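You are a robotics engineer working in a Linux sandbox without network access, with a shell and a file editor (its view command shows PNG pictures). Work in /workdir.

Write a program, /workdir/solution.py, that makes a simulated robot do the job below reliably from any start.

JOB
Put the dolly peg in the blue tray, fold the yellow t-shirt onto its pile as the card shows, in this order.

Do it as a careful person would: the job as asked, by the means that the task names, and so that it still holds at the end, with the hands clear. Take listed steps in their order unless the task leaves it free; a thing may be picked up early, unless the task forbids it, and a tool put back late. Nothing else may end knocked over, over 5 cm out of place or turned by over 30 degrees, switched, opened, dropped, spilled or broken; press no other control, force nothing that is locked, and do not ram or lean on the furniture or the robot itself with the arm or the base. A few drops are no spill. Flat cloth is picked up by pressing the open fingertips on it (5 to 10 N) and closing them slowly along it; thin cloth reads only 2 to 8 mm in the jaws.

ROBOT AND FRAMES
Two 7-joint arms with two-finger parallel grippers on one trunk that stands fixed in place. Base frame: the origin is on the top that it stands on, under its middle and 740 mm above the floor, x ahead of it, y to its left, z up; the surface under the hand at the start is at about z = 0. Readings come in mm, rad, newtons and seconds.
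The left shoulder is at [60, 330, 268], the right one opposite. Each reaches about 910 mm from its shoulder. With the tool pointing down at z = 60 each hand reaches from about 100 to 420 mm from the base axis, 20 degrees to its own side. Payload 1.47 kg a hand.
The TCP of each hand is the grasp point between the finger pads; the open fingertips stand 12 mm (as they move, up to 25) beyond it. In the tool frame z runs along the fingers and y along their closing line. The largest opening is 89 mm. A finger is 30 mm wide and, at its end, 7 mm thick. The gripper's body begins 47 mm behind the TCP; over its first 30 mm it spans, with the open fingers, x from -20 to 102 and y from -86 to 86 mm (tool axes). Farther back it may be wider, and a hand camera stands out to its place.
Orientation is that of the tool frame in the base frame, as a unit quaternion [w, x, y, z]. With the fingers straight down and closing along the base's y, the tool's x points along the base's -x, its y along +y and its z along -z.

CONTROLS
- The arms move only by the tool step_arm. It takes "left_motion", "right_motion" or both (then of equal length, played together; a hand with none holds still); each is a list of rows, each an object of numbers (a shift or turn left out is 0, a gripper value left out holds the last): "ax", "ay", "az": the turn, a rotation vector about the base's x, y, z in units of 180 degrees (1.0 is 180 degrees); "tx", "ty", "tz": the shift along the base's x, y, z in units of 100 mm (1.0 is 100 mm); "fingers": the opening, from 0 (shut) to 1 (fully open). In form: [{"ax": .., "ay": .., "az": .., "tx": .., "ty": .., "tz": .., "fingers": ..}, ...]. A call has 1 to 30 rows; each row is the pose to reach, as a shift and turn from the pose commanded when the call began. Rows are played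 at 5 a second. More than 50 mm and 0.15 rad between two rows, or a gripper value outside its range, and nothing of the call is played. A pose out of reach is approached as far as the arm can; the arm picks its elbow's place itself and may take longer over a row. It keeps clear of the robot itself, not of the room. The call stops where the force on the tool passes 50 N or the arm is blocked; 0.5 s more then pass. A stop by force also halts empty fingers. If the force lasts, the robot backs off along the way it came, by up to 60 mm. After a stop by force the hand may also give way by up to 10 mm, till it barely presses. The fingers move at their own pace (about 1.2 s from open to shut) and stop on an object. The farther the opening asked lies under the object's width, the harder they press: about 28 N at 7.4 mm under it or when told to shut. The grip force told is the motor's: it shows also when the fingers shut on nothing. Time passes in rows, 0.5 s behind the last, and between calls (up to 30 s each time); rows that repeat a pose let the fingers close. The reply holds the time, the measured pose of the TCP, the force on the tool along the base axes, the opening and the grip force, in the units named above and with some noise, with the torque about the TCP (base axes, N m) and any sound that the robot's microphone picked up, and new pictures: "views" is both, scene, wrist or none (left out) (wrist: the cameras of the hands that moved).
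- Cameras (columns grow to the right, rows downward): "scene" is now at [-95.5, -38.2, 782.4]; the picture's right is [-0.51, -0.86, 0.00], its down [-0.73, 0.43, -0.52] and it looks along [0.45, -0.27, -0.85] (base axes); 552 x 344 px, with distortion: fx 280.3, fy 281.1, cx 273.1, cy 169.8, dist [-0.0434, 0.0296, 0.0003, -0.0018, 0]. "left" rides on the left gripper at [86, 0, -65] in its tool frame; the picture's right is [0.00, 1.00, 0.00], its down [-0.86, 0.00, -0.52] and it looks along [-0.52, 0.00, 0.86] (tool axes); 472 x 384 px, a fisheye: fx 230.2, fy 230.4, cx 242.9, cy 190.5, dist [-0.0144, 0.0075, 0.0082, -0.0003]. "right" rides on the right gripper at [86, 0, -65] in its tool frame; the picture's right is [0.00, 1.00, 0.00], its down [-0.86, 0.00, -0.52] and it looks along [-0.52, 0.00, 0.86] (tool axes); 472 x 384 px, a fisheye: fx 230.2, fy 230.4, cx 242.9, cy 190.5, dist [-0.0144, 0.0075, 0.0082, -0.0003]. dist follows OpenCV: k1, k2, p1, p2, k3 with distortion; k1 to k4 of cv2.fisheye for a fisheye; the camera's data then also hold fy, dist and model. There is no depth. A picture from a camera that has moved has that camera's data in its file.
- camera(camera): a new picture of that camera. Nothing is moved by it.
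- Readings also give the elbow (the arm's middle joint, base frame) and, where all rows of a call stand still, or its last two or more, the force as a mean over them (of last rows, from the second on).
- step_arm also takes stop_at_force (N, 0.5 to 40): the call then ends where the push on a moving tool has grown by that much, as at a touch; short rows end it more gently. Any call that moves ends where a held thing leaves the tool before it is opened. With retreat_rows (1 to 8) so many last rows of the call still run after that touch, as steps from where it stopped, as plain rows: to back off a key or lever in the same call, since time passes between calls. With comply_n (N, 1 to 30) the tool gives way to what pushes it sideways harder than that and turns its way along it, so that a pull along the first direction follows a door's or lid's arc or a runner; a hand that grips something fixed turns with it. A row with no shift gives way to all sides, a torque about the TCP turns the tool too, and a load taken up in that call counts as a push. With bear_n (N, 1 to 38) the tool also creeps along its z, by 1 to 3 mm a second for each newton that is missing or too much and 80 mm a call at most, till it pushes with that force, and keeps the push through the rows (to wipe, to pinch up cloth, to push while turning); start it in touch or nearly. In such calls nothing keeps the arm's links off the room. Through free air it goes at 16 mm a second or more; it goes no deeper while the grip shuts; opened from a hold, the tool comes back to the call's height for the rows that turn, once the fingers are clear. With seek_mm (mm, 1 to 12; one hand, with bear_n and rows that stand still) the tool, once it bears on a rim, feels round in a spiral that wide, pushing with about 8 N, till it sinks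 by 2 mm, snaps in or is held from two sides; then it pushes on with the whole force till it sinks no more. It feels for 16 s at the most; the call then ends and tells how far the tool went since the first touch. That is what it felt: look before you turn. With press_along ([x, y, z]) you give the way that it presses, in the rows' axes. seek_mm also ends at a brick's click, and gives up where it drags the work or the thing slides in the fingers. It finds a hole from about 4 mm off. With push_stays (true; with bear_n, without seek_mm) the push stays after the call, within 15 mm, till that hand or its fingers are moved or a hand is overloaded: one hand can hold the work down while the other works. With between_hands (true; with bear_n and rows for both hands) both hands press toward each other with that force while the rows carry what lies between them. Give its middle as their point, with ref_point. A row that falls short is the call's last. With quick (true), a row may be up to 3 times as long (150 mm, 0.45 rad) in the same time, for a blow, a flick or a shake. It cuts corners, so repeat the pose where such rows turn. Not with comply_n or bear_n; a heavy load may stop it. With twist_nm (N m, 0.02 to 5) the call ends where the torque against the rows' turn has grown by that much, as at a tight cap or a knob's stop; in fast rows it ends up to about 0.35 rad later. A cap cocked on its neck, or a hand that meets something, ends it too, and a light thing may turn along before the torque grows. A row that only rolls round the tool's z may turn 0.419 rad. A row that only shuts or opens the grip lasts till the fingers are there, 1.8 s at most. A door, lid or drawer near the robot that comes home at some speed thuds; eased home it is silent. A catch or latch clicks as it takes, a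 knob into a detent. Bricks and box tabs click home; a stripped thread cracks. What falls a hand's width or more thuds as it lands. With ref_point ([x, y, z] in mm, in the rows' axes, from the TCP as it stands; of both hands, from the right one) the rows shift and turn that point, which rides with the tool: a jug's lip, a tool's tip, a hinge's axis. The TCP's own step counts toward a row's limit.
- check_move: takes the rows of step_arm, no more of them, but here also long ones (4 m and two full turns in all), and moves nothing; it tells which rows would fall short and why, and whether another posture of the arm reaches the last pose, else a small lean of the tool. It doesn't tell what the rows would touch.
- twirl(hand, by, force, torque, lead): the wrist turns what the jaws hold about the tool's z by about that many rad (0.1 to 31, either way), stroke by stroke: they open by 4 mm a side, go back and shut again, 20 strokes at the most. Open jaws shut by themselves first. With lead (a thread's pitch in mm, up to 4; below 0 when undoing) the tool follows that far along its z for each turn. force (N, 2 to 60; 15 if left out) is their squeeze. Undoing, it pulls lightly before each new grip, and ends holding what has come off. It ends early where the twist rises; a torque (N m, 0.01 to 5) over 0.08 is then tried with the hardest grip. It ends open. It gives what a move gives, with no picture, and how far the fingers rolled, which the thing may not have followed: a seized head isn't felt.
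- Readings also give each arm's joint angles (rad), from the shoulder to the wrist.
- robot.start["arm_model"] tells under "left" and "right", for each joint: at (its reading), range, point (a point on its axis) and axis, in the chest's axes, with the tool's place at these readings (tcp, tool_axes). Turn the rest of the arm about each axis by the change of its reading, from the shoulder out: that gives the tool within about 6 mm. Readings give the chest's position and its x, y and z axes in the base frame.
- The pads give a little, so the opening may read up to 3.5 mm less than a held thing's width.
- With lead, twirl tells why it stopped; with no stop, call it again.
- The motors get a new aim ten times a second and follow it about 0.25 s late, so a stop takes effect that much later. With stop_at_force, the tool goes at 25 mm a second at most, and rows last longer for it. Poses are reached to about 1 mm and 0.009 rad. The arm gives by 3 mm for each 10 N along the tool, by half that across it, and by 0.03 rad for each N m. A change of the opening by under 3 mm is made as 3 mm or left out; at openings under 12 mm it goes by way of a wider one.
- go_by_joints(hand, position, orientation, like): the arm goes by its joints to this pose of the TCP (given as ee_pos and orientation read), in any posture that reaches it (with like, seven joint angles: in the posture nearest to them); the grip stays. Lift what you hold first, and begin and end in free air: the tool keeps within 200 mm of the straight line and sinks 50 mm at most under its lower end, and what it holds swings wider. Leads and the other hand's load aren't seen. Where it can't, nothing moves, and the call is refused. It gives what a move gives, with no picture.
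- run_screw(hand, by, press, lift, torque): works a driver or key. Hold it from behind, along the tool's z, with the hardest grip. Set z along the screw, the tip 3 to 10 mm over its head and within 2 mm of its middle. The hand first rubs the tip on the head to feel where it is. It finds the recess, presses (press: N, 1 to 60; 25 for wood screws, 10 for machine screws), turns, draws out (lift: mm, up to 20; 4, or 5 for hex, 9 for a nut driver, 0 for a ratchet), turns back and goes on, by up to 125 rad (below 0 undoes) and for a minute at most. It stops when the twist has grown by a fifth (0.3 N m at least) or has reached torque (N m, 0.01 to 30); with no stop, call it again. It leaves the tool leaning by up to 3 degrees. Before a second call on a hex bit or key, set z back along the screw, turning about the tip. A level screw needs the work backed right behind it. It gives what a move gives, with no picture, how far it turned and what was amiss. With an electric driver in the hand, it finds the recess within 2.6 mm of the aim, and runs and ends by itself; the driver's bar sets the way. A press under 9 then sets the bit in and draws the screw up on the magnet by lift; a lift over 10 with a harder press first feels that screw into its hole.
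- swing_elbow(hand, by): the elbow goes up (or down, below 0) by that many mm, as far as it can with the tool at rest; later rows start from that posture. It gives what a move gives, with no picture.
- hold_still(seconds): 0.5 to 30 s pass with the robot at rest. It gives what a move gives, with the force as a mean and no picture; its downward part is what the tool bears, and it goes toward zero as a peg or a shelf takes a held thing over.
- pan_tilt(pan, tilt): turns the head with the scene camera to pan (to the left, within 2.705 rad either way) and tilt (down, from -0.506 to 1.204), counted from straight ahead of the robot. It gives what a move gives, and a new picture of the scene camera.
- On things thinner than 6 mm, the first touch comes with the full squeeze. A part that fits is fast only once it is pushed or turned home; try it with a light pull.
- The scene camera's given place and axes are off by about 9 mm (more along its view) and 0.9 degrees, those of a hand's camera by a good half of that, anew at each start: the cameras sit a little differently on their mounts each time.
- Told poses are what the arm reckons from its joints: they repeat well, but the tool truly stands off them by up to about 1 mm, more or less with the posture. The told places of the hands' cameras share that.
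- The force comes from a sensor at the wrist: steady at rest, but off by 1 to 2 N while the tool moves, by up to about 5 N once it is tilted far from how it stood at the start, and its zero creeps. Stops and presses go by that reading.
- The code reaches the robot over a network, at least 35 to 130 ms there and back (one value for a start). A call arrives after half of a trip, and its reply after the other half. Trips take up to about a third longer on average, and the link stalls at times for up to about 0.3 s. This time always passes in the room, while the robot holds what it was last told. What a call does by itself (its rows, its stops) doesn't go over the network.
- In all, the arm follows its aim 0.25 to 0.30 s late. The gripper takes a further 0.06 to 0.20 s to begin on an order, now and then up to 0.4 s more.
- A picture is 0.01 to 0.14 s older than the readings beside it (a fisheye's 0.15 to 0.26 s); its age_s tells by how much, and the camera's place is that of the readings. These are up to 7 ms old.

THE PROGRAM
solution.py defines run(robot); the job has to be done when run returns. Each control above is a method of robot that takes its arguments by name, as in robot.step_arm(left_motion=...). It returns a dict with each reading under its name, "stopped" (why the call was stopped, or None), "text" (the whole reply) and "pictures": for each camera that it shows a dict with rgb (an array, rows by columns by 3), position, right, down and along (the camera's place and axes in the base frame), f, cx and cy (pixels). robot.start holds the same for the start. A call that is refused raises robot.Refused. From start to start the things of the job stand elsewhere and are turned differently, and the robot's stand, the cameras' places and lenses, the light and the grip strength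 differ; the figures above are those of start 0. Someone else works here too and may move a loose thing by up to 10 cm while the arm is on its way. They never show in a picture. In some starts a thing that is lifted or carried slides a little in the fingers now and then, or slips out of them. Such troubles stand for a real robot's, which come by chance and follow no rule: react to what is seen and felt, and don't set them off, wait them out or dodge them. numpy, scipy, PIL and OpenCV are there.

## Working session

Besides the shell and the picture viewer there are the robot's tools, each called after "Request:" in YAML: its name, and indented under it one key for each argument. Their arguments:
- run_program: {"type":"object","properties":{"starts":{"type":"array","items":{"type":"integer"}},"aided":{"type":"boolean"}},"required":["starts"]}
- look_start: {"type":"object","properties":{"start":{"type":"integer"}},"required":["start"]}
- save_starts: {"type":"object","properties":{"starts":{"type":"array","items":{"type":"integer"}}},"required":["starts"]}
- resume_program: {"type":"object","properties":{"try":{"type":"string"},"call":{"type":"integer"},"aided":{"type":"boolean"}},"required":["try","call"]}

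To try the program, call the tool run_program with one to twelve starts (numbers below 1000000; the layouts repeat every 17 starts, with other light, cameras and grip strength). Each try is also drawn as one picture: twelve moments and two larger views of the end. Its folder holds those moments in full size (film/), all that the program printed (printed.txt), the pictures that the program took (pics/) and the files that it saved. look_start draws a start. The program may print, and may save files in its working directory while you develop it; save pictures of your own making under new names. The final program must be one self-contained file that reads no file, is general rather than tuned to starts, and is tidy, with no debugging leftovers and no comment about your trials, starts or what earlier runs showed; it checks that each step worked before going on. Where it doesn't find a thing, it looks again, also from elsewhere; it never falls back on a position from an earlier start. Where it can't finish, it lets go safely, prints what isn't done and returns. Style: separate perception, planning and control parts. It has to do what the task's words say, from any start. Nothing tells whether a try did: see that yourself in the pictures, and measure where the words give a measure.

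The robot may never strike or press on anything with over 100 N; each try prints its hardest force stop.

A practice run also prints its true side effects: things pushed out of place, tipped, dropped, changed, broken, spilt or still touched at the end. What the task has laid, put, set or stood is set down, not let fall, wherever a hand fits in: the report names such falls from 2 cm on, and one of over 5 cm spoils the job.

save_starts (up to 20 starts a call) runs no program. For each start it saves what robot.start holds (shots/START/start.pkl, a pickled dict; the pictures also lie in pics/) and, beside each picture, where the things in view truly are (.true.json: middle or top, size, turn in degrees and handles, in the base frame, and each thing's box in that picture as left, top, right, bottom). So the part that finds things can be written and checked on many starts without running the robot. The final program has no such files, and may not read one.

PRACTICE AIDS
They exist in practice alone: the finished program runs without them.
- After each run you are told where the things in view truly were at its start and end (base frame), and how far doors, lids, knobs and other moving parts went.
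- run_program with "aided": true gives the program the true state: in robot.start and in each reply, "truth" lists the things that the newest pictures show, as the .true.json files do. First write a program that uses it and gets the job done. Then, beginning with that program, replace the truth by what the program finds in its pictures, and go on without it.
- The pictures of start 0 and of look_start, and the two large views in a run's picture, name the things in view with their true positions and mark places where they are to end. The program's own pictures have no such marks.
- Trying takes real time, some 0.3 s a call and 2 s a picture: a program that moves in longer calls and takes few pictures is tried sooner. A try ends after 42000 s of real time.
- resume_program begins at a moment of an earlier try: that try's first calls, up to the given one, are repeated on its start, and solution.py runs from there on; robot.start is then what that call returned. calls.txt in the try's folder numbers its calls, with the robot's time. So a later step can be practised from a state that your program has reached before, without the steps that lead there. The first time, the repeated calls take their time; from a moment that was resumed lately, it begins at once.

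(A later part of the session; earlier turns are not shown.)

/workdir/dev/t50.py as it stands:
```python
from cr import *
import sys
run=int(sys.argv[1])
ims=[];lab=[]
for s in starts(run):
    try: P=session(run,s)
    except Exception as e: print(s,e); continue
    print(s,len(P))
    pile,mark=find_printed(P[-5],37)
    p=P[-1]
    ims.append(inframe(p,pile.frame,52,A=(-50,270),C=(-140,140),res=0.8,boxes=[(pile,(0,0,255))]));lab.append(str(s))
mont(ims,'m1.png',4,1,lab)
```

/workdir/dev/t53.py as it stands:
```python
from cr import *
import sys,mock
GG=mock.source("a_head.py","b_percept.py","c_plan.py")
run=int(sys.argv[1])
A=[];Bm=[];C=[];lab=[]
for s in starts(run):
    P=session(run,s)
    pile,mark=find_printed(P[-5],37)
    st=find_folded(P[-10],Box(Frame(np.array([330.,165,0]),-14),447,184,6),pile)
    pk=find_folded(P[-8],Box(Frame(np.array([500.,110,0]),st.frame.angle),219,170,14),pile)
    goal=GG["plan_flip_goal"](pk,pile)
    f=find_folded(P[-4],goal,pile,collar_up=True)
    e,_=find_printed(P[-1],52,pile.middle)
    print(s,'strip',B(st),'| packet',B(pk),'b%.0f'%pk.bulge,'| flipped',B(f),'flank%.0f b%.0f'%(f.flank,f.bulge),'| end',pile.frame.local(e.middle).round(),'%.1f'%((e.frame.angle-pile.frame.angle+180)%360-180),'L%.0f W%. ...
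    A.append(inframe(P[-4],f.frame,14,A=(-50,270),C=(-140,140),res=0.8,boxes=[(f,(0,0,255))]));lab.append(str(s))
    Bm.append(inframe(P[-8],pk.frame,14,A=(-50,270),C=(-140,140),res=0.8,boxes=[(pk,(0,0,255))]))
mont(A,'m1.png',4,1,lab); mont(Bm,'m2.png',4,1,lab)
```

Request:
run_program:
  starts: [80,83,88,90,92,98,104,110,116,119,123,125]

```text
start 80: the program ran to its end; ended at 285 s after 196 calls; force stops 0; side effects: none; picture: runs/036_start80/film.png
truly, at the start (base frame, mm): dolly peg middle [639.0, -313.0, 8.0], turned -111.0 degrees; dolly tray top [217.0, 12.0, 4.0], turned 113.0 degrees; yellow t-shirt middle [377.0, -259.0, 2.0], its own corners (two of the hem, then the upper outer ends) [[659.0, -213.0, 2.0], [424.0, 22.0, 2.0], [118.0, -162.0, 3.0], [475.0, -519.0, 3.0]], the middle of its top edge [234.0, -402.0, 2.0], 100% lying open; folding card middle [316.0, -659.0, 133.0], turned 134.0 degrees; blue tray middle [217.0, 12.0, 15.0], turned 113.0 degrees; folded yellow t-shirt middle [698.0, -562.0, 31.0], turned 147.0 degrees; folded yellow t-shirt middle [705.0, -568.0, 10.0], turned 144.0 degrees
truly, at the end (base frame, mm): dolly peg middle [215.0, 10.0, 12.0], turned -157.0 degrees; dolly tray top [217.0, 12.0, 4.0], turned 113.0 degrees; yellow t-shirt middle [705.0, -547.0, 55.0], its own corners (two of the hem, then the upper outer ends) [[717.0, -667.0, 43.0], [603.0, -617.0, 46.0], [761.0, -588.0, 53.0], [638.0, -533.0, 67.0]], the middle of its top edge [639.0, -632.0, 45.0], 26% lying open; folded yellow t-shirt middle [698.0, -562.0, 31.0], turned 147.0 degrees; folded yellow t-shirt middle [705.0, -568.0, 10.0], turned 144.0 degrees; folding card middle [316.0, -659.0, 133.0], turned 134.0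 degrees; blue tray middle [217.0, 12.0, 15.0], turned 113.0 degrees

start 83: the program ran to its end; ended at 289 s after 192 calls; force stops 0; side effects: none; picture: runs/036_start83/film.png
truly, at the start (base frame, mm): dolly peg middle [670.0, -335.0, 8.0], turned -120.0 degrees; dolly tray top [212.0, -23.0, 4.0], turned 150.0 degrees; yellow t-shirt middle [413.0, -294.0, 2.0], its own corners (two of the hem, then the upper outer ends) [[694.0, -248.0, 2.0], [459.0, -13.0, 2.0], [153.0, -197.0, 3.0], [510.0, -554.0, 3.0]], the middle of its top edge [269.0, -438.0, 2.0], 100% lying open; folding card middle [414.0, -779.0, 133.0], turned 130.0 degrees; blue tray middle [212.0, -23.0, 15.0], turned 150.0 degrees; folded yellow t-shirt middle [700.0, -620.0, 31.0], turned 114.0 degrees; folded yellow t-shirt middle [707.0, -624.0, 10.0], turned 112.0 degrees
truly, at the end (base frame, mm): dolly peg middle [211.0, -26.0, 12.0], turned -121.0 degrees; dolly tray top [212.0, -23.0, 4.0], turned 150.0 degrees; yellow t-shirt middle [716.0, -618.0, 54.0], its own corners (two of the hem, then the upper outer ends) [[647.0, -727.0, 52.0], [604.0, -636.0, 46.0], [749.0, -682.0, 53.0], [655.0, -575.0, 56.0]], the middle of its top edge [613.0, -668.0, 44.0], 26% lying open; folded yellow t-shirt middle [700.0, -620.0, 31.0], turned 114.0 degrees; folded yellow t-shirt middle [707.0, -624.0, 10.0], turned 112.0 degrees; folding card middle [414.0, -779.0, 133.0], turned 130.0 degrees; blue tray middle [212.0, -23.0, 15.0], turned 150.0 degrees

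start 88: the program ran to its end; ended at 278 s after 191 calls; force stops 0; side effects: none; picture: runs/036_start88/film.png
truly, at the start (base frame, mm): dolly peg middle [622.0, -398.0, 8.0], turned -128.0 degrees; dolly tray top [297.0, 28.0, 4.0], turned 142.0 degrees; yellow t-shirt middle [413.0, -294.0, 2.0], its own corners (two of the hem, then the upper outer ends) [[694.0, -248.0, 2.0], [459.0, -13.0, 2.0], [153.0, -197.0, 3.0], [510.0, -554.0, 3.0]], the middle of its top edge [269.0, -438.0, 2.0], 100% lying open; blue tray middle [297.0, 28.0, 15.0], turned 142.0 degrees; folding card middle [478.0, -796.0, 133.0], turned 123.0 degrees; folded yellow t-shirt middle [735.0, -554.0, 31.0], turned 130.0 degrees
truly, at the end (base frame, mm): dolly peg middle [298.0, 26.0, 12.0], turned -128.0 degrees; dolly tray top [297.0, 28.0, 4.0], turned 142.0 degrees; yellow t-shirt middle [746.0, -551.0, 55.0], its own corners (two of the hem, then the upper outer ends) [[714.0, -666.0, 44.0], [642.0, -576.0, 46.0], [790.0, -604.0, 52.0], [673.0, -540.0, 63.0]], the middle of its top edge [657.0, -626.0, 43.0], 27% lying open; folded yellow t-shirt middle [735.0, -554.0, 31.0], turned 130.0 degrees; folded yellow t-shirt middle [735.0, -552.0, 10.0], turned 127.0 degrees; blue tray middle [297.0, 28.0, 15.0], turned 142.0 degrees; folding card middle [478.0, -796.0, 133.0], turned 123.0 degrees

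start 90: the program ran to its end; ended at 279 s after 193 calls; force stops 0; side effects: none; picture: runs/036_start90/film.png
truly, at the start (base frame, mm): dolly peg middle [650.0, -437.0, 8.0], turned -120.0 degrees; dolly tray top [205.0, -67.0, 4.0], turned 133.0 degrees; yellow t-shirt middle [413.0, -294.0, 2.0], its own corners (two of the hem, then the upper outer ends) [[694.0, -248.0, 2.0], [459.0, -13.0, 2.0], [153.0, -197.0, 3.0], [510.0, -554.0, 3.0]], the middle of its top edge [269.0, -438.0, 2.0], 100% lying open; folding card middle [341.0, -692.0, 133.0], turned 134.0 degrees; blue tray middle [205.0, -67.0, 15.0], turned 133.0 degrees
truly, at the end (base frame, mm): dolly peg middle [204.0, -69.0, 12.0], turned -135.0 degrees; dolly tray top [205.0, -67.0, 4.0], turned 133.0 degrees; yellow t-shirt middle [766.0, -548.0, 54.0], its own corners (two of the hem, then the upper outer ends) [[786.0, -666.0, 43.0], [679.0, -610.0, 52.0], [809.0, -601.0, 53.0], [685.0, -569.0, 63.0]], the middle of its top edge [707.0, -648.0, 43.0], 27% lying open; folded yellow t-shirt middle [761.0, -553.0, 31.0], turned 152.0 degrees; folded yellow t-shirt middle [767.0, -557.0, 10.0], turned 149.0 degrees; folding card middle [341.0, -692.0, 133.0], turned 134.0 degrees

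start 92: the program ran to its end; ended at 286 s after 193 calls; force stops 0; side effects: none; picture: runs/036_start92/film.png
truly, at the start (base frame, mm): dolly peg middle [662.0, -328.0, 8.0], turned -173.0 degrees; dolly tray top [266.0, 59.0, 4.0], turned 153.0 degrees; yellow t-shirt middle [377.0, -259.0, 2.0], its own corners (two of the hem, then the upper outer ends) [[659.0, -213.0, 2.0], [424.0, 22.0, 2.0], [118.0, -162.0, 3.0], [475.0, -519.0, 3.0]], the middle of its top edge [234.0, -402.0, 2.0], 100% lying open; folding card middle [360.0, -714.0, 133.0], turned 143.0 degrees; blue tray middle [266.0, 59.0, 15.0], turned 153.0 degrees; folded yellow t-shirt middle [746.0, -534.0, 31.0], turned 161.0 degrees; folded yellow t-shirt middle [748.0, -531.0, 10.0], turned 159.0 degrees
truly, at the end (base frame, mm): dolly peg middle [264.0, 55.0, 12.0], turned -117.0 degrees; dolly tray top [266.0, 59.0, 4.0], turned 153.0 degrees; yellow t-shirt middle [751.0, -517.0, 54.0], its own corners (two of the hem, then the upper outer ends) [[783.0, -645.0, 47.0], [662.0, -604.0, 47.0], [794.0, -550.0, 50.0], [679.0, -519.0, 61.0]], the middle of its top edge [704.0, -616.0, 47.0], 27% lying open; folded yellow t-shirt middle [746.0, -534.0, 31.0], turned 161.0 degrees; folded yellow t-shirt middle [748.0, -531.0, 10.0], turned 159.0 degrees; blue tray middle [266.0, 59.0, 15.0], turned 153.0 degrees; folding card middle [360.0, -714.0, 133.0], turned 143.0 degrees

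start 98: the program ran to its end; ended at 274 s after 194 calls; force stops 0; side effects: none; picture: runs/036_start98/film.png
truly, at the start (base frame, mm): dolly peg middle [600.0, -334.0, 8.0], turned -145.0 degrees; dolly tray top [236.0, 24.0, 4.0], turned 117.0 degrees; yellow t-shirt middle [377.0, -259.0, 2.0], its own corners (two of the hem, then the upper outer ends) [[659.0, -213.0, 2.0], [424.0, 22.0, 2.0], [118.0, -162.0, 3.0], [475.0, -519.0, 3.0]], the middle of its top edge [234.0, -402.0, 2.0], 100% lying open; folding card middle [370.0, -722.0, 133.0], turned 133.0 degrees; blue tray middle [236.0, 24.0, 15.0], turned 117.0 degrees; folded yellow t-shirt middle [708.0, -550.0, 31.0], turned 103.0 degrees
truly, at the end (base frame, mm): dolly peg middle [233.0, 21.0, 12.0], turned -153.0 degrees; dolly tray top [236.0, 24.0, 4.0], turned 117.0 degrees; yellow t-shirt middle [718.0, -543.0, 54.0], its own corners (two of the hem, then the upper outer ends) [[651.0, -650.0, 46.0], [605.0, -526.0, 45.0], [701.0, -604.0, 48.0], [670.0, -489.0, 65.0]], the middle of its top edge [602.0, -562.0, 43.0], 28% lying open; folded yellow t-shirt middle [708.0, -550.0, 31.0], turned 103.0 degrees; folded yellow t-shirt middle [715.0, -554.0, 10.0], turned 100.0 degrees; folding card middle [370.0, -722.0, 133.0], turned 133.0 degrees; blue tray middle [236.0, 24.0, 15.0], turned 117.0 degrees

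start 104: the program ran to its end; ended at 279 s after 194 calls; force stops 0; side effects: none; picture: runs/036_start104/film.png
truly, at the start (base frame, mm): dolly peg middle [711.0, -318.0, 8.0], turned -131.0 degrees; dolly tray top [211.0, -72.0, 4.0], turned 130.0 degrees; yellow t-shirt middle [413.0, -294.0, 2.0], its own corners (two of the hem, then the upper outer ends) [[694.0, -248.0, 2.0], [459.0, -13.0, 2.0], [153.0, -197.0, 3.0], [510.0, -554.0, 3.0]], the middle of its top edge [269.0, -438.0, 2.0], 100% lying open; folding card middle [452.0, -780.0, 133.0], turned 129.0 degrees; folded yellow t-shirt middle [687.0, -603.0, 31.0], turned 130.0 degrees; blue tray middle [211.0, -72.0, 15.0], turned 130.0 degrees; folded yellow t-shirt middle [687.0, -601.0, 10.0], turned 127.0 degrees
truly, at the end (base frame, mm): dolly peg middle [209.0, -75.0, 12.0], turned -140.0 degrees; dolly tray top [211.0, -72.0, 4.0], turned 130.0 degrees; yellow t-shirt middle [693.0, -591.0, 53.0], its own corners (two of the hem, then the upper outer ends) [[657.0, -711.0, 44.0], [583.0, -622.0, 46.0], [718.0, -645.0, 50.0], [623.0, -555.0, 58.0]], the middle of its top edge [604.0, -663.0, 43.0], 27% lying open; folded yellow t-shirt middle [687.0, -603.0, 31.0], turned 130.0 degrees; folded yellow t-shirt middle [687.0, -601.0, 10.0], turned 127.0 degrees; folding card middle [452.0, -780.0, 133.0], turned 129.0 degrees

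start 110: the program ran to its end; ended at 285 s after 192 calls; force stops 0; side effects: none; picture: runs/036_start110/film.png
truly, at the start (base frame, mm): dolly peg middle [634.0, -295.0, 8.0], turned 58.0 degrees; dolly tray top [236.0, -4.0, 4.0], turned 171.0 degrees; yellow t-shirt middle [377.0, -259.0, 2.0], its own corners (two of the hem, then the upper outer ends) [[659.0, -213.0, 2.0], [424.0, 22.0, 2.0], [118.0, -162.0, 3.0], [475.0, -519.0, 3.0]], the middle of its top edge [234.0, -402.0, 2.0], 100% lying open; blue tray middle [236.0, -4.0, 15.0], turned 171.0 degrees; folding card middle [358.0, -735.0, 133.0], turned 129.0 degrees; folded yellow t-shirt middle [682.0, -572.0, 31.0], turned 137.0 degrees; folded yellow t-shirt middle [685.0, -573.0, 10.0], turned 134.0 degrees
truly, at the end (base frame, mm): dolly peg middle [236.0, -3.0, 12.0], turned 80.0 degrees; dolly tray top [236.0, -4.0, 4.0], turned 171.0 degrees; yellow t-shirt middle [687.0, -559.0, 55.0], its own corners (two of the hem, then the upper outer ends) [[662.0, -668.0, 44.0], [590.0, -598.0, 46.0], [708.0, -628.0, 52.0], [616.0, -543.0, 64.0]], the middle of its top edge [599.0, -640.0, 43.0], 27% lying open; folded yellow t-shirt middle [683.0, -574.0, 31.0], turned 136.0 degrees; folded yellow t-shirt middle [685.0, -573.0, 10.0], turned 134.0 degrees; folding card middle [358.0, -735.0, 133.0], turned 129.0 degrees; blue tray middle [236.0, -4.0, 15.0], turned 171.0 degrees

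start 116: the program ran to its end; ended at 277 s after 193 calls; force stops 0; side effects: none; picture: runs/036_start116/film.png
truly, at the start (base frame, mm): dolly peg middle [615.0, -438.0, 8.0], turned -159.0 degrees; dolly tray top [222.0, -54.0, 4.0], turned 123.0 degrees; yellow t-shirt middle [413.0, -294.0, 2.0], its own corners (two of the hem, then the upper outer ends) [[694.0, -248.0, 2.0], [459.0, -13.0, 2.0], [153.0, -197.0, 3.0], [510.0, -554.0, 3.0]], the middle of its top edge [269.0, -438.0, 2.0], 100% lying open; folding card middle [450.0, -814.0, 133.0], turned 138.0 degrees; blue tray middle [222.0, -54.0, 15.0], turned 123.0 degrees
truly, at the end (base frame, mm): dolly peg middle [220.0, -56.0, 12.0], turned -148.0 degrees; dolly tray top [222.0, -54.0, 4.0], turned 123.0 degrees; yellow t-shirt middle [799.0, -575.0, 54.0], its own corners (two of the hem, then the upper outer ends) [[743.0, -682.0, 43.0], [680.0, -577.0, 53.0], [840.0, -626.0, 52.0], [745.0, -555.0, 59.0]], the middle of its top edge [704.0, -649.0, 43.0], 27% lying open; folded yellow t-shirt middle [783.0, -580.0, 31.0], turned 125.0 degrees; folded yellow t-shirt middle [783.0, -578.0, 10.0], turned 122.0 degrees; folding card middle [450.0, -814.0, 133.0], turned 138.0 degrees; blue tray middle [222.0, -54.0, 15.0], turned 123.0 degrees

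start 119: the program ran to its end; ended at 288 s after 195 calls; force stops 0; side effects: none; picture: runs/036_start119/film.png
truly, at the start (base frame, mm): dolly peg middle [642.0, -356.0, 8.0], turned -111.0 degrees; dolly tray top [206.0, 18.0, 4.0], turned 109.0 degrees; yellow t-shirt middle [377.0, -259.0, 2.0], its own corners (two of the hem, then the upper outer ends) [[659.0, -213.0, 2.0], [424.0, 22.0, 2.0], [118.0, -162.0, 3.0], [475.0, -519.0, 3.0]], the middle of its top edge [234.0, -402.0, 2.0], 100% lying open; folding card middle [363.0, -704.0, 133.0], turned 128.0 degrees; blue tray middle [206.0, 18.0, 15.0], turned 109.0 degrees
truly, at the end (base frame, mm): dolly peg middle [202.0, 15.0, 12.0], turned -161.0 degrees; dolly tray top [206.0, 18.0, 4.0], turned 109.0 degrees; yellow t-shirt middle [737.0, -529.0, 55.0], its own corners (two of the hem, then the upper outer ends) [[672.0, -641.0, 45.0], [628.0, -533.0, 46.0], [724.0, -593.0, 47.0], [689.0, -482.0, 63.0]], the middle of its top edge [625.0, -559.0, 43.0], 27% lying open; folded yellow t-shirt middle [725.0, -537.0, 31.0], turned 108.0 degrees; folded yellow t-shirt middle [733.0, -542.0, 10.0], turned 106.0 degrees; folding card middle [363.0, -704.0, 133.0], turned 128.0 degrees; blue tray middle [206.0, 18.0, 15.0], turned 109.0 degrees

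start 123: the program ran to its end; ended at 288 s after 193 calls; force stops 0; side effects: none; picture: runs/036_start123/film.png
truly, at the start (base frame, mm): dolly peg middle [665.0, -393.0, 8.0], turned -126.0 degrees; dolly tray top [212.0, -28.0, 4.0], turned 141.0 degrees; yellow t-shirt middle [413.0, -294.0, 2.0], its own corners (two of the hem, then the upper outer ends) [[694.0, -248.0, 2.0], [459.0, -13.0, 2.0], [153.0, -197.0, 3.0], [510.0, -554.0, 3.0]], the middle of its top edge [269.0, -438.0, 2.0], 100% lying open; folding card middle [465.0, -758.0, 133.0], turned 134.0 degrees; blue tray middle [212.0, -28.0, 15.0], turned 141.0 degrees
truly, at the end (base frame, mm): dolly peg middle [209.0, -32.0, 12.0], turned -129.0 degrees; dolly tray top [212.0, -28.0, 4.0], turned 141.0 degrees; yellow t-shirt middle [807.0, -506.0, 54.0], its own corners (two of the hem, then the upper outer ends) [[792.0, -637.0, 41.0], [709.0, -552.0, 47.0], [845.0, -557.0, 51.0], [733.0, -478.0, 59.0]], the middle of its top edge [720.0, -583.0, 43.0], 27% lying open; folded yellow t-shirt middle [797.0, -512.0, 31.0], turned 135.0 degrees; folded yellow t-shirt middle [800.0, -513.0, 10.0], turned 133.0 degrees; folding card middle [465.0, -758.0, 133.0], turned 134.0 degrees; blue tray middle [212.0, -28.0, 15.0], turned 141.0 degrees

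start 125: the program ran to its end; ended at 280 s after 196 calls; force stops 0; side effects: none; picture: runs/036_start125/film.png
truly, at the start (base frame, mm): dolly peg middle [729.0, -387.0, 8.0], turned -127.0 degrees; dolly tray top [202.0, -37.0, 4.0], turned 167.0 degrees; yellow t-shirt middle [413.0, -294.0, 2.0], its own corners (two of the hem, then the upper outer ends) [[694.0, -248.0, 2.0], [459.0, -13.0, 2.0], [153.0, -197.0, 3.0], [510.0, -554.0, 3.0]], the middle of its top edge [269.0, -438.0, 2.0], 100% lying open; blue tray middle [202.0, -37.0, 15.0], turned 167.0 degrees; folding card middle [468.0, -789.0, 133.0], turned 139.0 degrees; folded yellow t-shirt middle [752.0, -619.0, 31.0], turned 163.0 degrees; folded yellow t-shirt middle [753.0, -616.0, 10.0], turned 160.0 degrees
truly, at the end (base frame, mm): dolly peg middle [201.0, -41.0, 12.0], turned -103.0 degrees; dolly tray top [202.0, -37.0, 4.0], turned 167.0 degrees; yellow t-shirt middle [760.0, -606.0, 54.0], its own corners (two of the hem, then the upper outer ends) [[770.0, -715.0, 45.0], [681.0, -685.0, 46.0], [814.0, -639.0, 50.0], [680.0, -619.0, 56.0]], the middle of its top edge [715.0, -713.0, 43.0], 27% lying open; folded yellow t-shirt middle [752.0, -619.0, 31.0], turned 163.0 degrees; folded yellow t-shirt middle [753.0, -616.0, 10.0], turned 160.0 degrees; folding card middle [468.0, -789.0, 133.0], turned 139.0 degrees
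```

```bash
cd /workdir/dev; export PYTHONPATH=.:$PYTHONPATH; cat /workdir/runs/036_*/printed.txt; python t53.py 36; cp m1.png m3.png; python t50.py 36; python meas.py 36
```

```text
80 strip [496. 114.] a347.4 L446 W161 | packet [485. 115.] a345.9 L225 W183 b-3 | flipped [578. 155.] a258.9 L229 W186 flank95 b38 | end [105.  -4.] 0.5 L219 W188
83 strip [508. 112.] a347.0 L444 W163 | packet [491. 112.] a348.9 L223 W174 b-2 | flipped [569. 203.] a251.7 L220 W172 flank85 b2 | end [108.  -0.] 0.5 L223 W190
88 strip [506. 114.] a347.6 L445 W165 | packet [482. 111.] a349.3 L218 W179 b-2 | flipped [572. 212.] a254.0 L227 W180 flank91 b10 | end [110.  -0.] -0.7 L226 W196
90 strip [528. 114.] a348.1 L444 W162 | packet [491. 121.] a347.6 L219 W178 b0 | flipped [574. 168.] a255.0 L226 W176 flank90 b15 | end [114.   0.] 1.1 L232 W186
92 strip [495. 111.] a348.0 L445 W165 | packet [491. 110.] a348.0 L224 W183 b5 | flipped [574. 152.] a255.9 L227 W185 flank93 b21 | end [103.  -1.] -3.9 L221 W189
98 strip [499. 112.] a347.7 L448 W161 | packet [487. 115.] a346.3 L219 W187 b4 | flipped [576. 209.] a243.5 L224 W198 flank102 b33 | end [110.   0.] 3.3 L229 W197
104 strip [532. 111.] a347.4 L443 W165 | packet [493. 117.] a347.3 L224 W187 b-0 | flipped [571. 161.] a253.5 L221 W188 flank95 b21 | end [110.  -4.] -1.2 L227 W190
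110 strip [512. 108.] a347.1 L445 W162 | packet [478. 106.] a348.4 L220 W175 b-0 | flipped [569. 152.] a253.9 L224 W181 flank93 b15 | end [108.  -6.] -1.8 L228 W185
116 strip [511. 110.] a348.1 L444 W160 | packet [488. 108.] a349.9 L226 W174 b-3 | flipped [571. 216.] a254.4 L221 W168 flank82 b2 | end [107.  -1.] -2.6 L229 W192
119 strip [505. 110.] a347.7 L441 W157 | packet [484. 112.] a348.0 L217 W174 b-2 | flipped [578. 206.] a250.8 L224 W185 flank95 b22 | end [108.  -2.] 1.5 L225 W189
123 strip [507. 115.] a348.1 L442 W163 | packet [489. 119.] a349.0 L218 W181 b-1 | flipped [572. 213.] a254.3 L220 W184 flank93 b19 | end [111.   3.] -0.9 L226 W189
125 strip [525. 115.] a347.5 L443 W162 | packet [494. 125.] a348.7 L218 W182 b1 | flipped [571. 158.] a252.3 L223 W180 flank90 b13 | end [105.   2.] -3.8 L228 W187
80 27
83 27
88 27
90 27
92 27
98 27
104 27
110 27
116 27
119 27
123 27
125 27
80                200      242      251       22       25      -26        3       12        1       -8
83                190      204      232        9        4       -4        8        7       -2       -3
88                193      209      228        6       10       -1        9       10       -1        1
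90                181      201      235        9       10        1        8        4       -2        7
92                205      251      266       29       20       27        2       13        8       -7
98                194      216      235        9       13        3       15       10       -1        2
104               190      203      229        6        8       -1        1       13        1        2
110               184      197      231        7        6       -2       -3       11        3        1
116               192      208      231        8        8       -3        6       12        3       -3
119               185      206      229       11        9        1        8        8        1       -2
123               186      203      231        5       12       -0        8        6       -0        2
125               184      197      231        8        5       -4        2        6        7        0
                    W     Wmax        L      far     near      ang    e_far   e_near   e_fold e_collar
mean            190.5    211.4    235.7     10.9     10.7     -0.8      5.7      9.3      1.5     -0.6
std               6.8     16.6     10.7      6.9      5.9     10.9      4.7      2.9      3.2      4.1
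```

View /workdir/dev/m1.png

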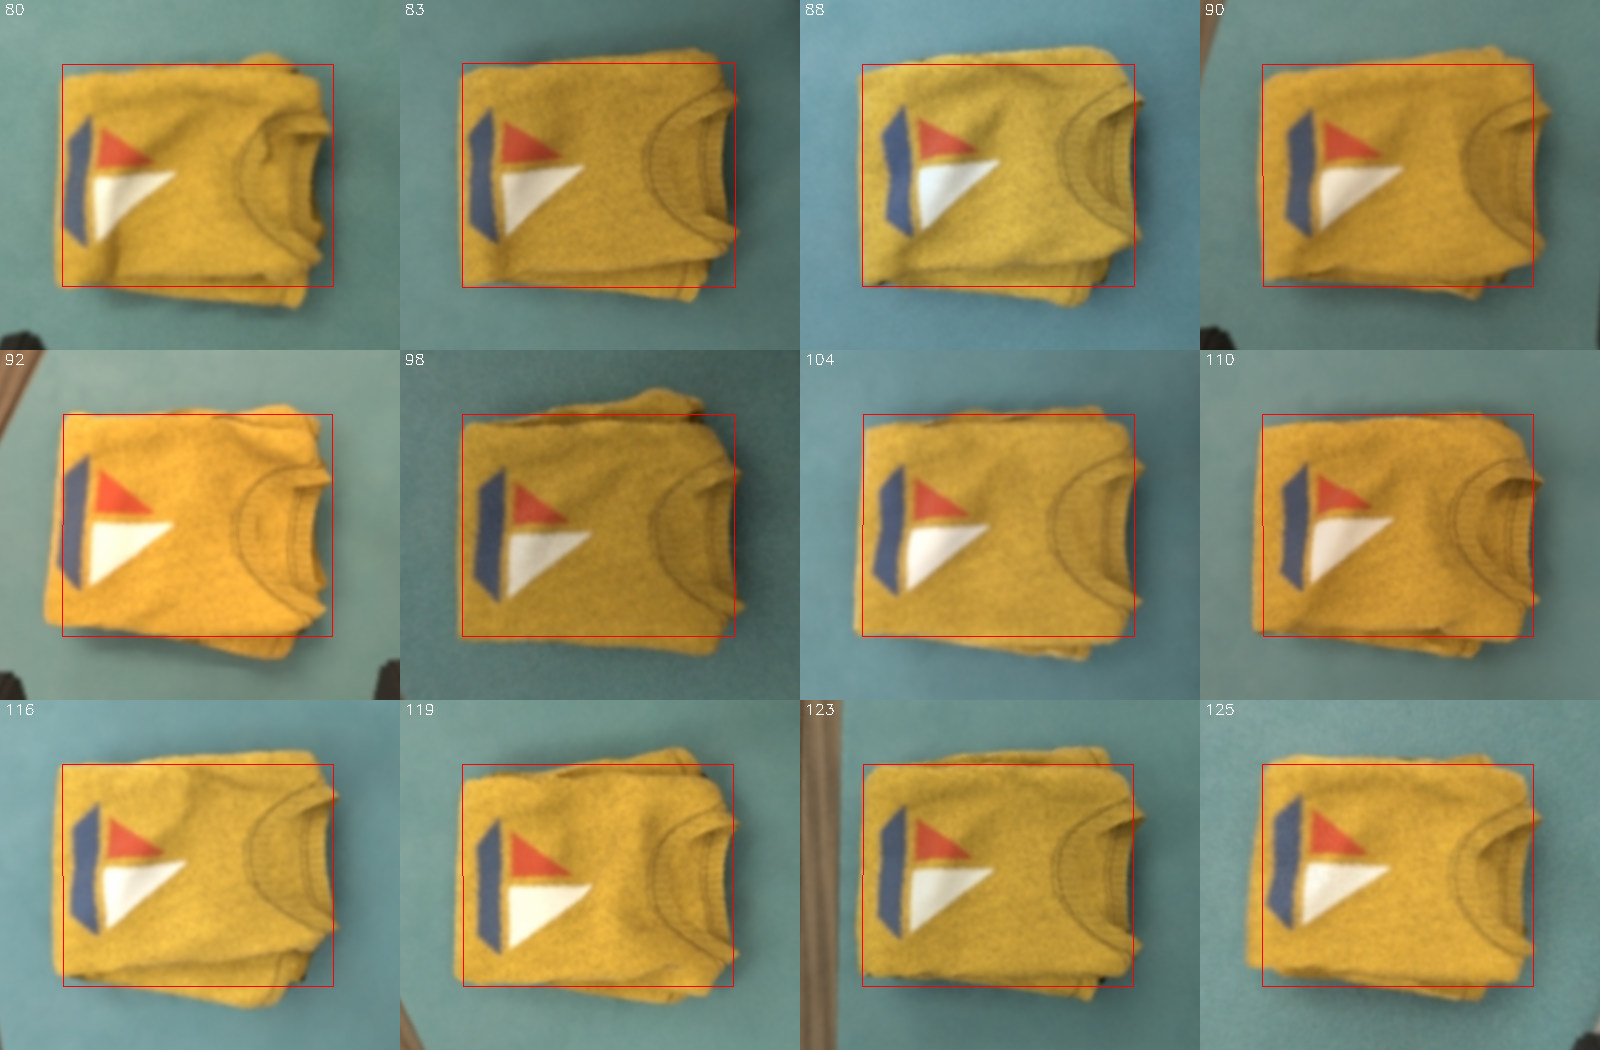

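View /workdir/dev/m3.png

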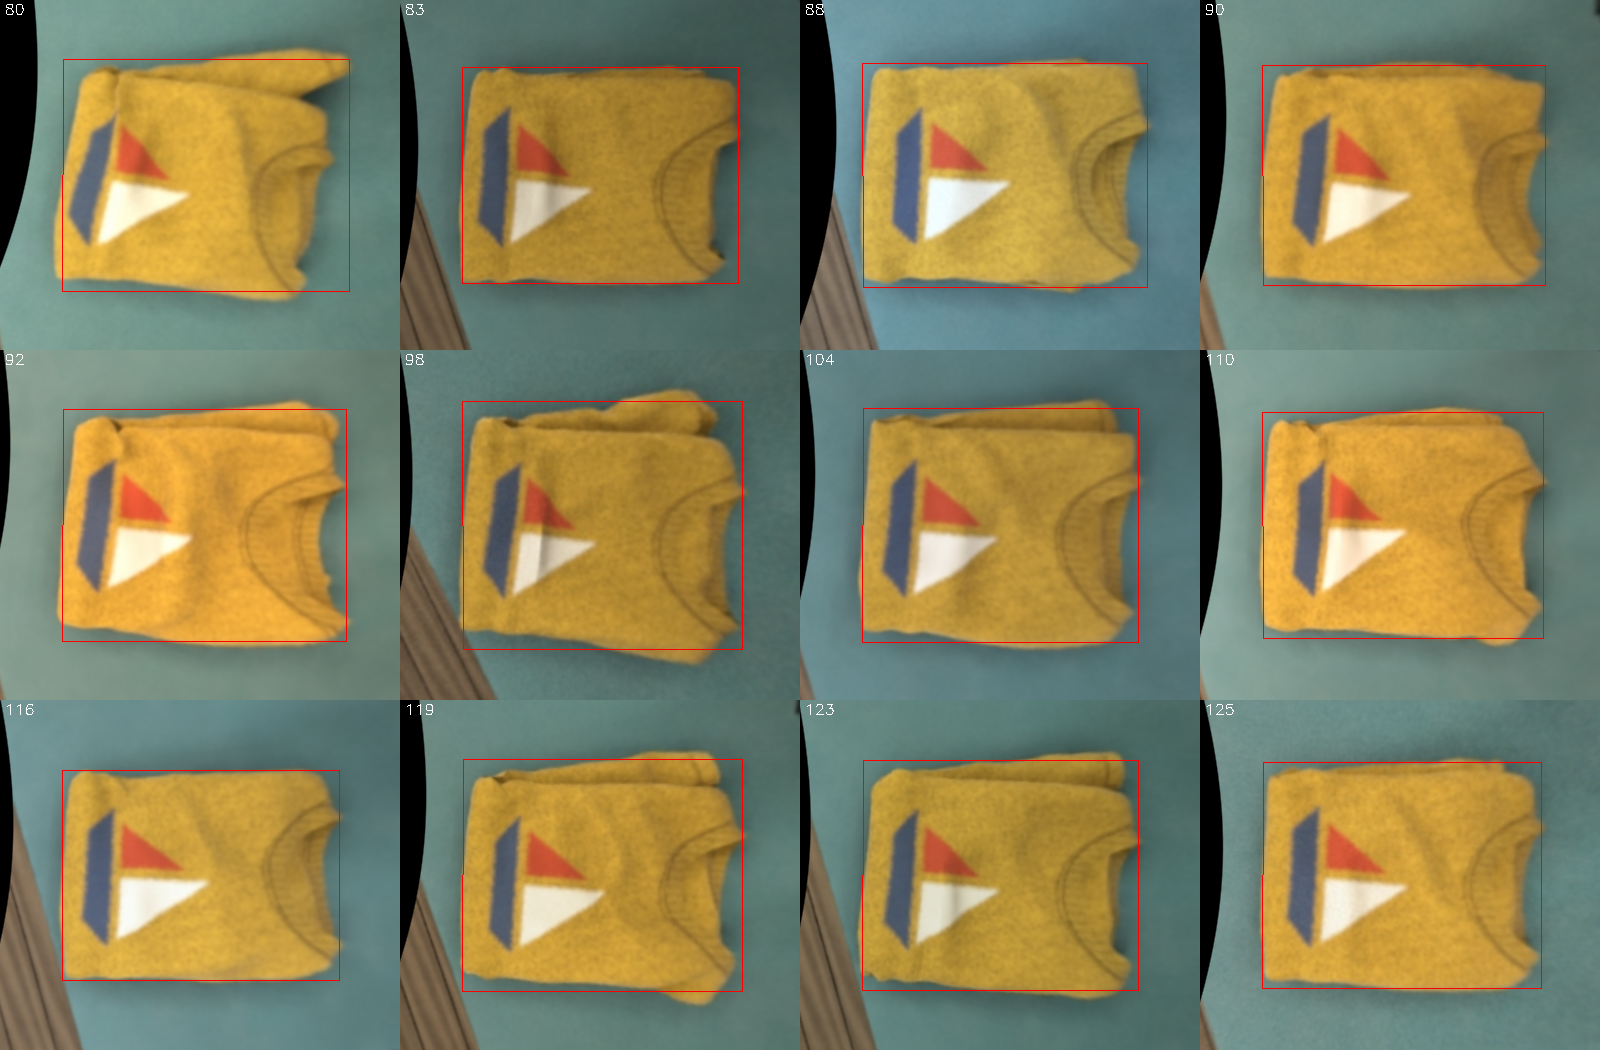

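```bash
cd /workdir; cmp solution.py dev/clean036.py && echo same; wc -l solution.py; cat dev/meas.py; cat dev/t53.py; grep -n "HEM_DRIFT" -r src
```

```text
same
1178 solution.py
from cr import *
def measure(pe,pile,z=49):
    """silhouette of the stack: size, worst edge against the pile's (189x229) and how far it sticks out of its own rectangle"""
    v=TopView(pe,z); o=min(v.outlines(v.cloth,15000),key=lambda o:np.linalg.norm(centre_of(o)-pile.middle))
    b=fit_box(o,pile.frame.angle,z,straight=(0.08,0.78))
    a,c=b.frame.local(o).T
    st=np.arange(15,185,6); hi=np.array([c[np.abs(a-x)<4].max() for x in st]); lo=np.array([c[np.abs(a-x)<4].min() for x in st])
    pa,pc=pile.frame.local(o).T; pa=pa+(229-pile.length)/2
    return dict(W=np.median(hi-lo),Wmax=np.ptp(c),L=np.ptp(a),far=c.max()-np.median(hi),near=np.median(lo)-c.min(),ang=(b.frame.angle-pile.frame.angle+180)%360-180,
                e_far=pc.max()-94.5,e_near=-94.5-pc.min(),e_fold=-pa.min(),e_collar=pa.max()-229)
def table(items):
    R=[]
    for n,pe,pile in items:
        m=measure(pe,pile); R.append(list(m.values())); print('%-12s'%n,' '.join('%8.0f'%v for v in R[-1]))
    R=np.array(R); print(' '*12,' '.join('%8s'%k for k in m)); print('%-12s'%'mean',' '.join('%8.1f'%v for v in R.mean(0))); print('%-12s'%'std',' '.join('%8.1f'%v for v in R.std(0)));print()
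def dbg(run):
    out=[]
    for d in sorted(glob.glob(f'/workdir/runs/{run:03d}_*')):
        fs=sorted(glob.glob(d+'/*.pkl'))
        def get(n,k=-1):
            x=pickle.load(open([f for f in fs if n in f][k],'rb')); return Picture(x,x['mount'])
        try: out.append((d[-11:],get('see_stacked'),find_printed(get('see_flipped',-2),37,np.array([950.,150,0]))[0]))
        except IndexError: pass
    return out
def clean(run): return [(str(s),session(run,s)[-1],find_printed(session(run,s)[-5],37,np.array([950.,150,0]))[0]) for s in starts(run)]
if __name__=='__main__':
    import sys
    for r in map(int,sys.argv[1:]): table(dbg(r) or clean(r))
from cr import *
import sys,mock
GG=mock.source("a_head.py","b_percept.py","c_plan.py")
run=int(sys.argv[1])
A=[];Bm=[];C=[];lab=[]
for s in starts(run):
    P=session(run,s)
    pile,mark=find_printed(P[-5],37)
    st=find_folded(P[-10],Box(Frame(np.array([330.,165,0]),-14),447,184,6),pile)
    pk=find_folded(P[-8],Box(Frame(np.array([500.,110,0]),st.frame.angle),219,170,14),pile)
    goal=GG["plan_flip_goal"](pk,pile)
    f=find_folded(P[-4],goal,pile,collar_up=True)
    e,_=find_printed(P[-1],52,pile.middle)
    print(s,'strip',B(st),'| packet',B(pk),'b%.0f'%pk.bulge,'| flipped',B(f),'flank%.0f b%.0f'%(f.flank,f.bulge),'| end',pile.frame.local(e.middle).round(),'%.1f'%((e.frame.angle-pile.frame.angle+180)%360-180),'L%.0f W%.0f'%(e.length,e.width))
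    A.append(inframe(P[-4],f.frame,14,A=(-50,270),C=(-140,140),res=0.8,boxes=[(f,(0,0,255))]));lab.append(str(s))
    Bm.append(inframe(P[-8],pk.frame,14,A=(-50,270),C=(-140,140),res=0.8,boxes=[(pk,(0,0,255))]))
mont(A,'m1.png',4,1,lab); mont(Bm,'m2.png',4,1,lab)
src/c_plan.py:14:HEM_DRIFT = 8          # the hem drifts to the right by this much as it is carried and the packet is turned over
src/c_plan.py:160:        return corner_pose(frame, half, shoulders, hand, end - short, height, tilt).moved(HEM_DRIFT * part * frame.across)
```

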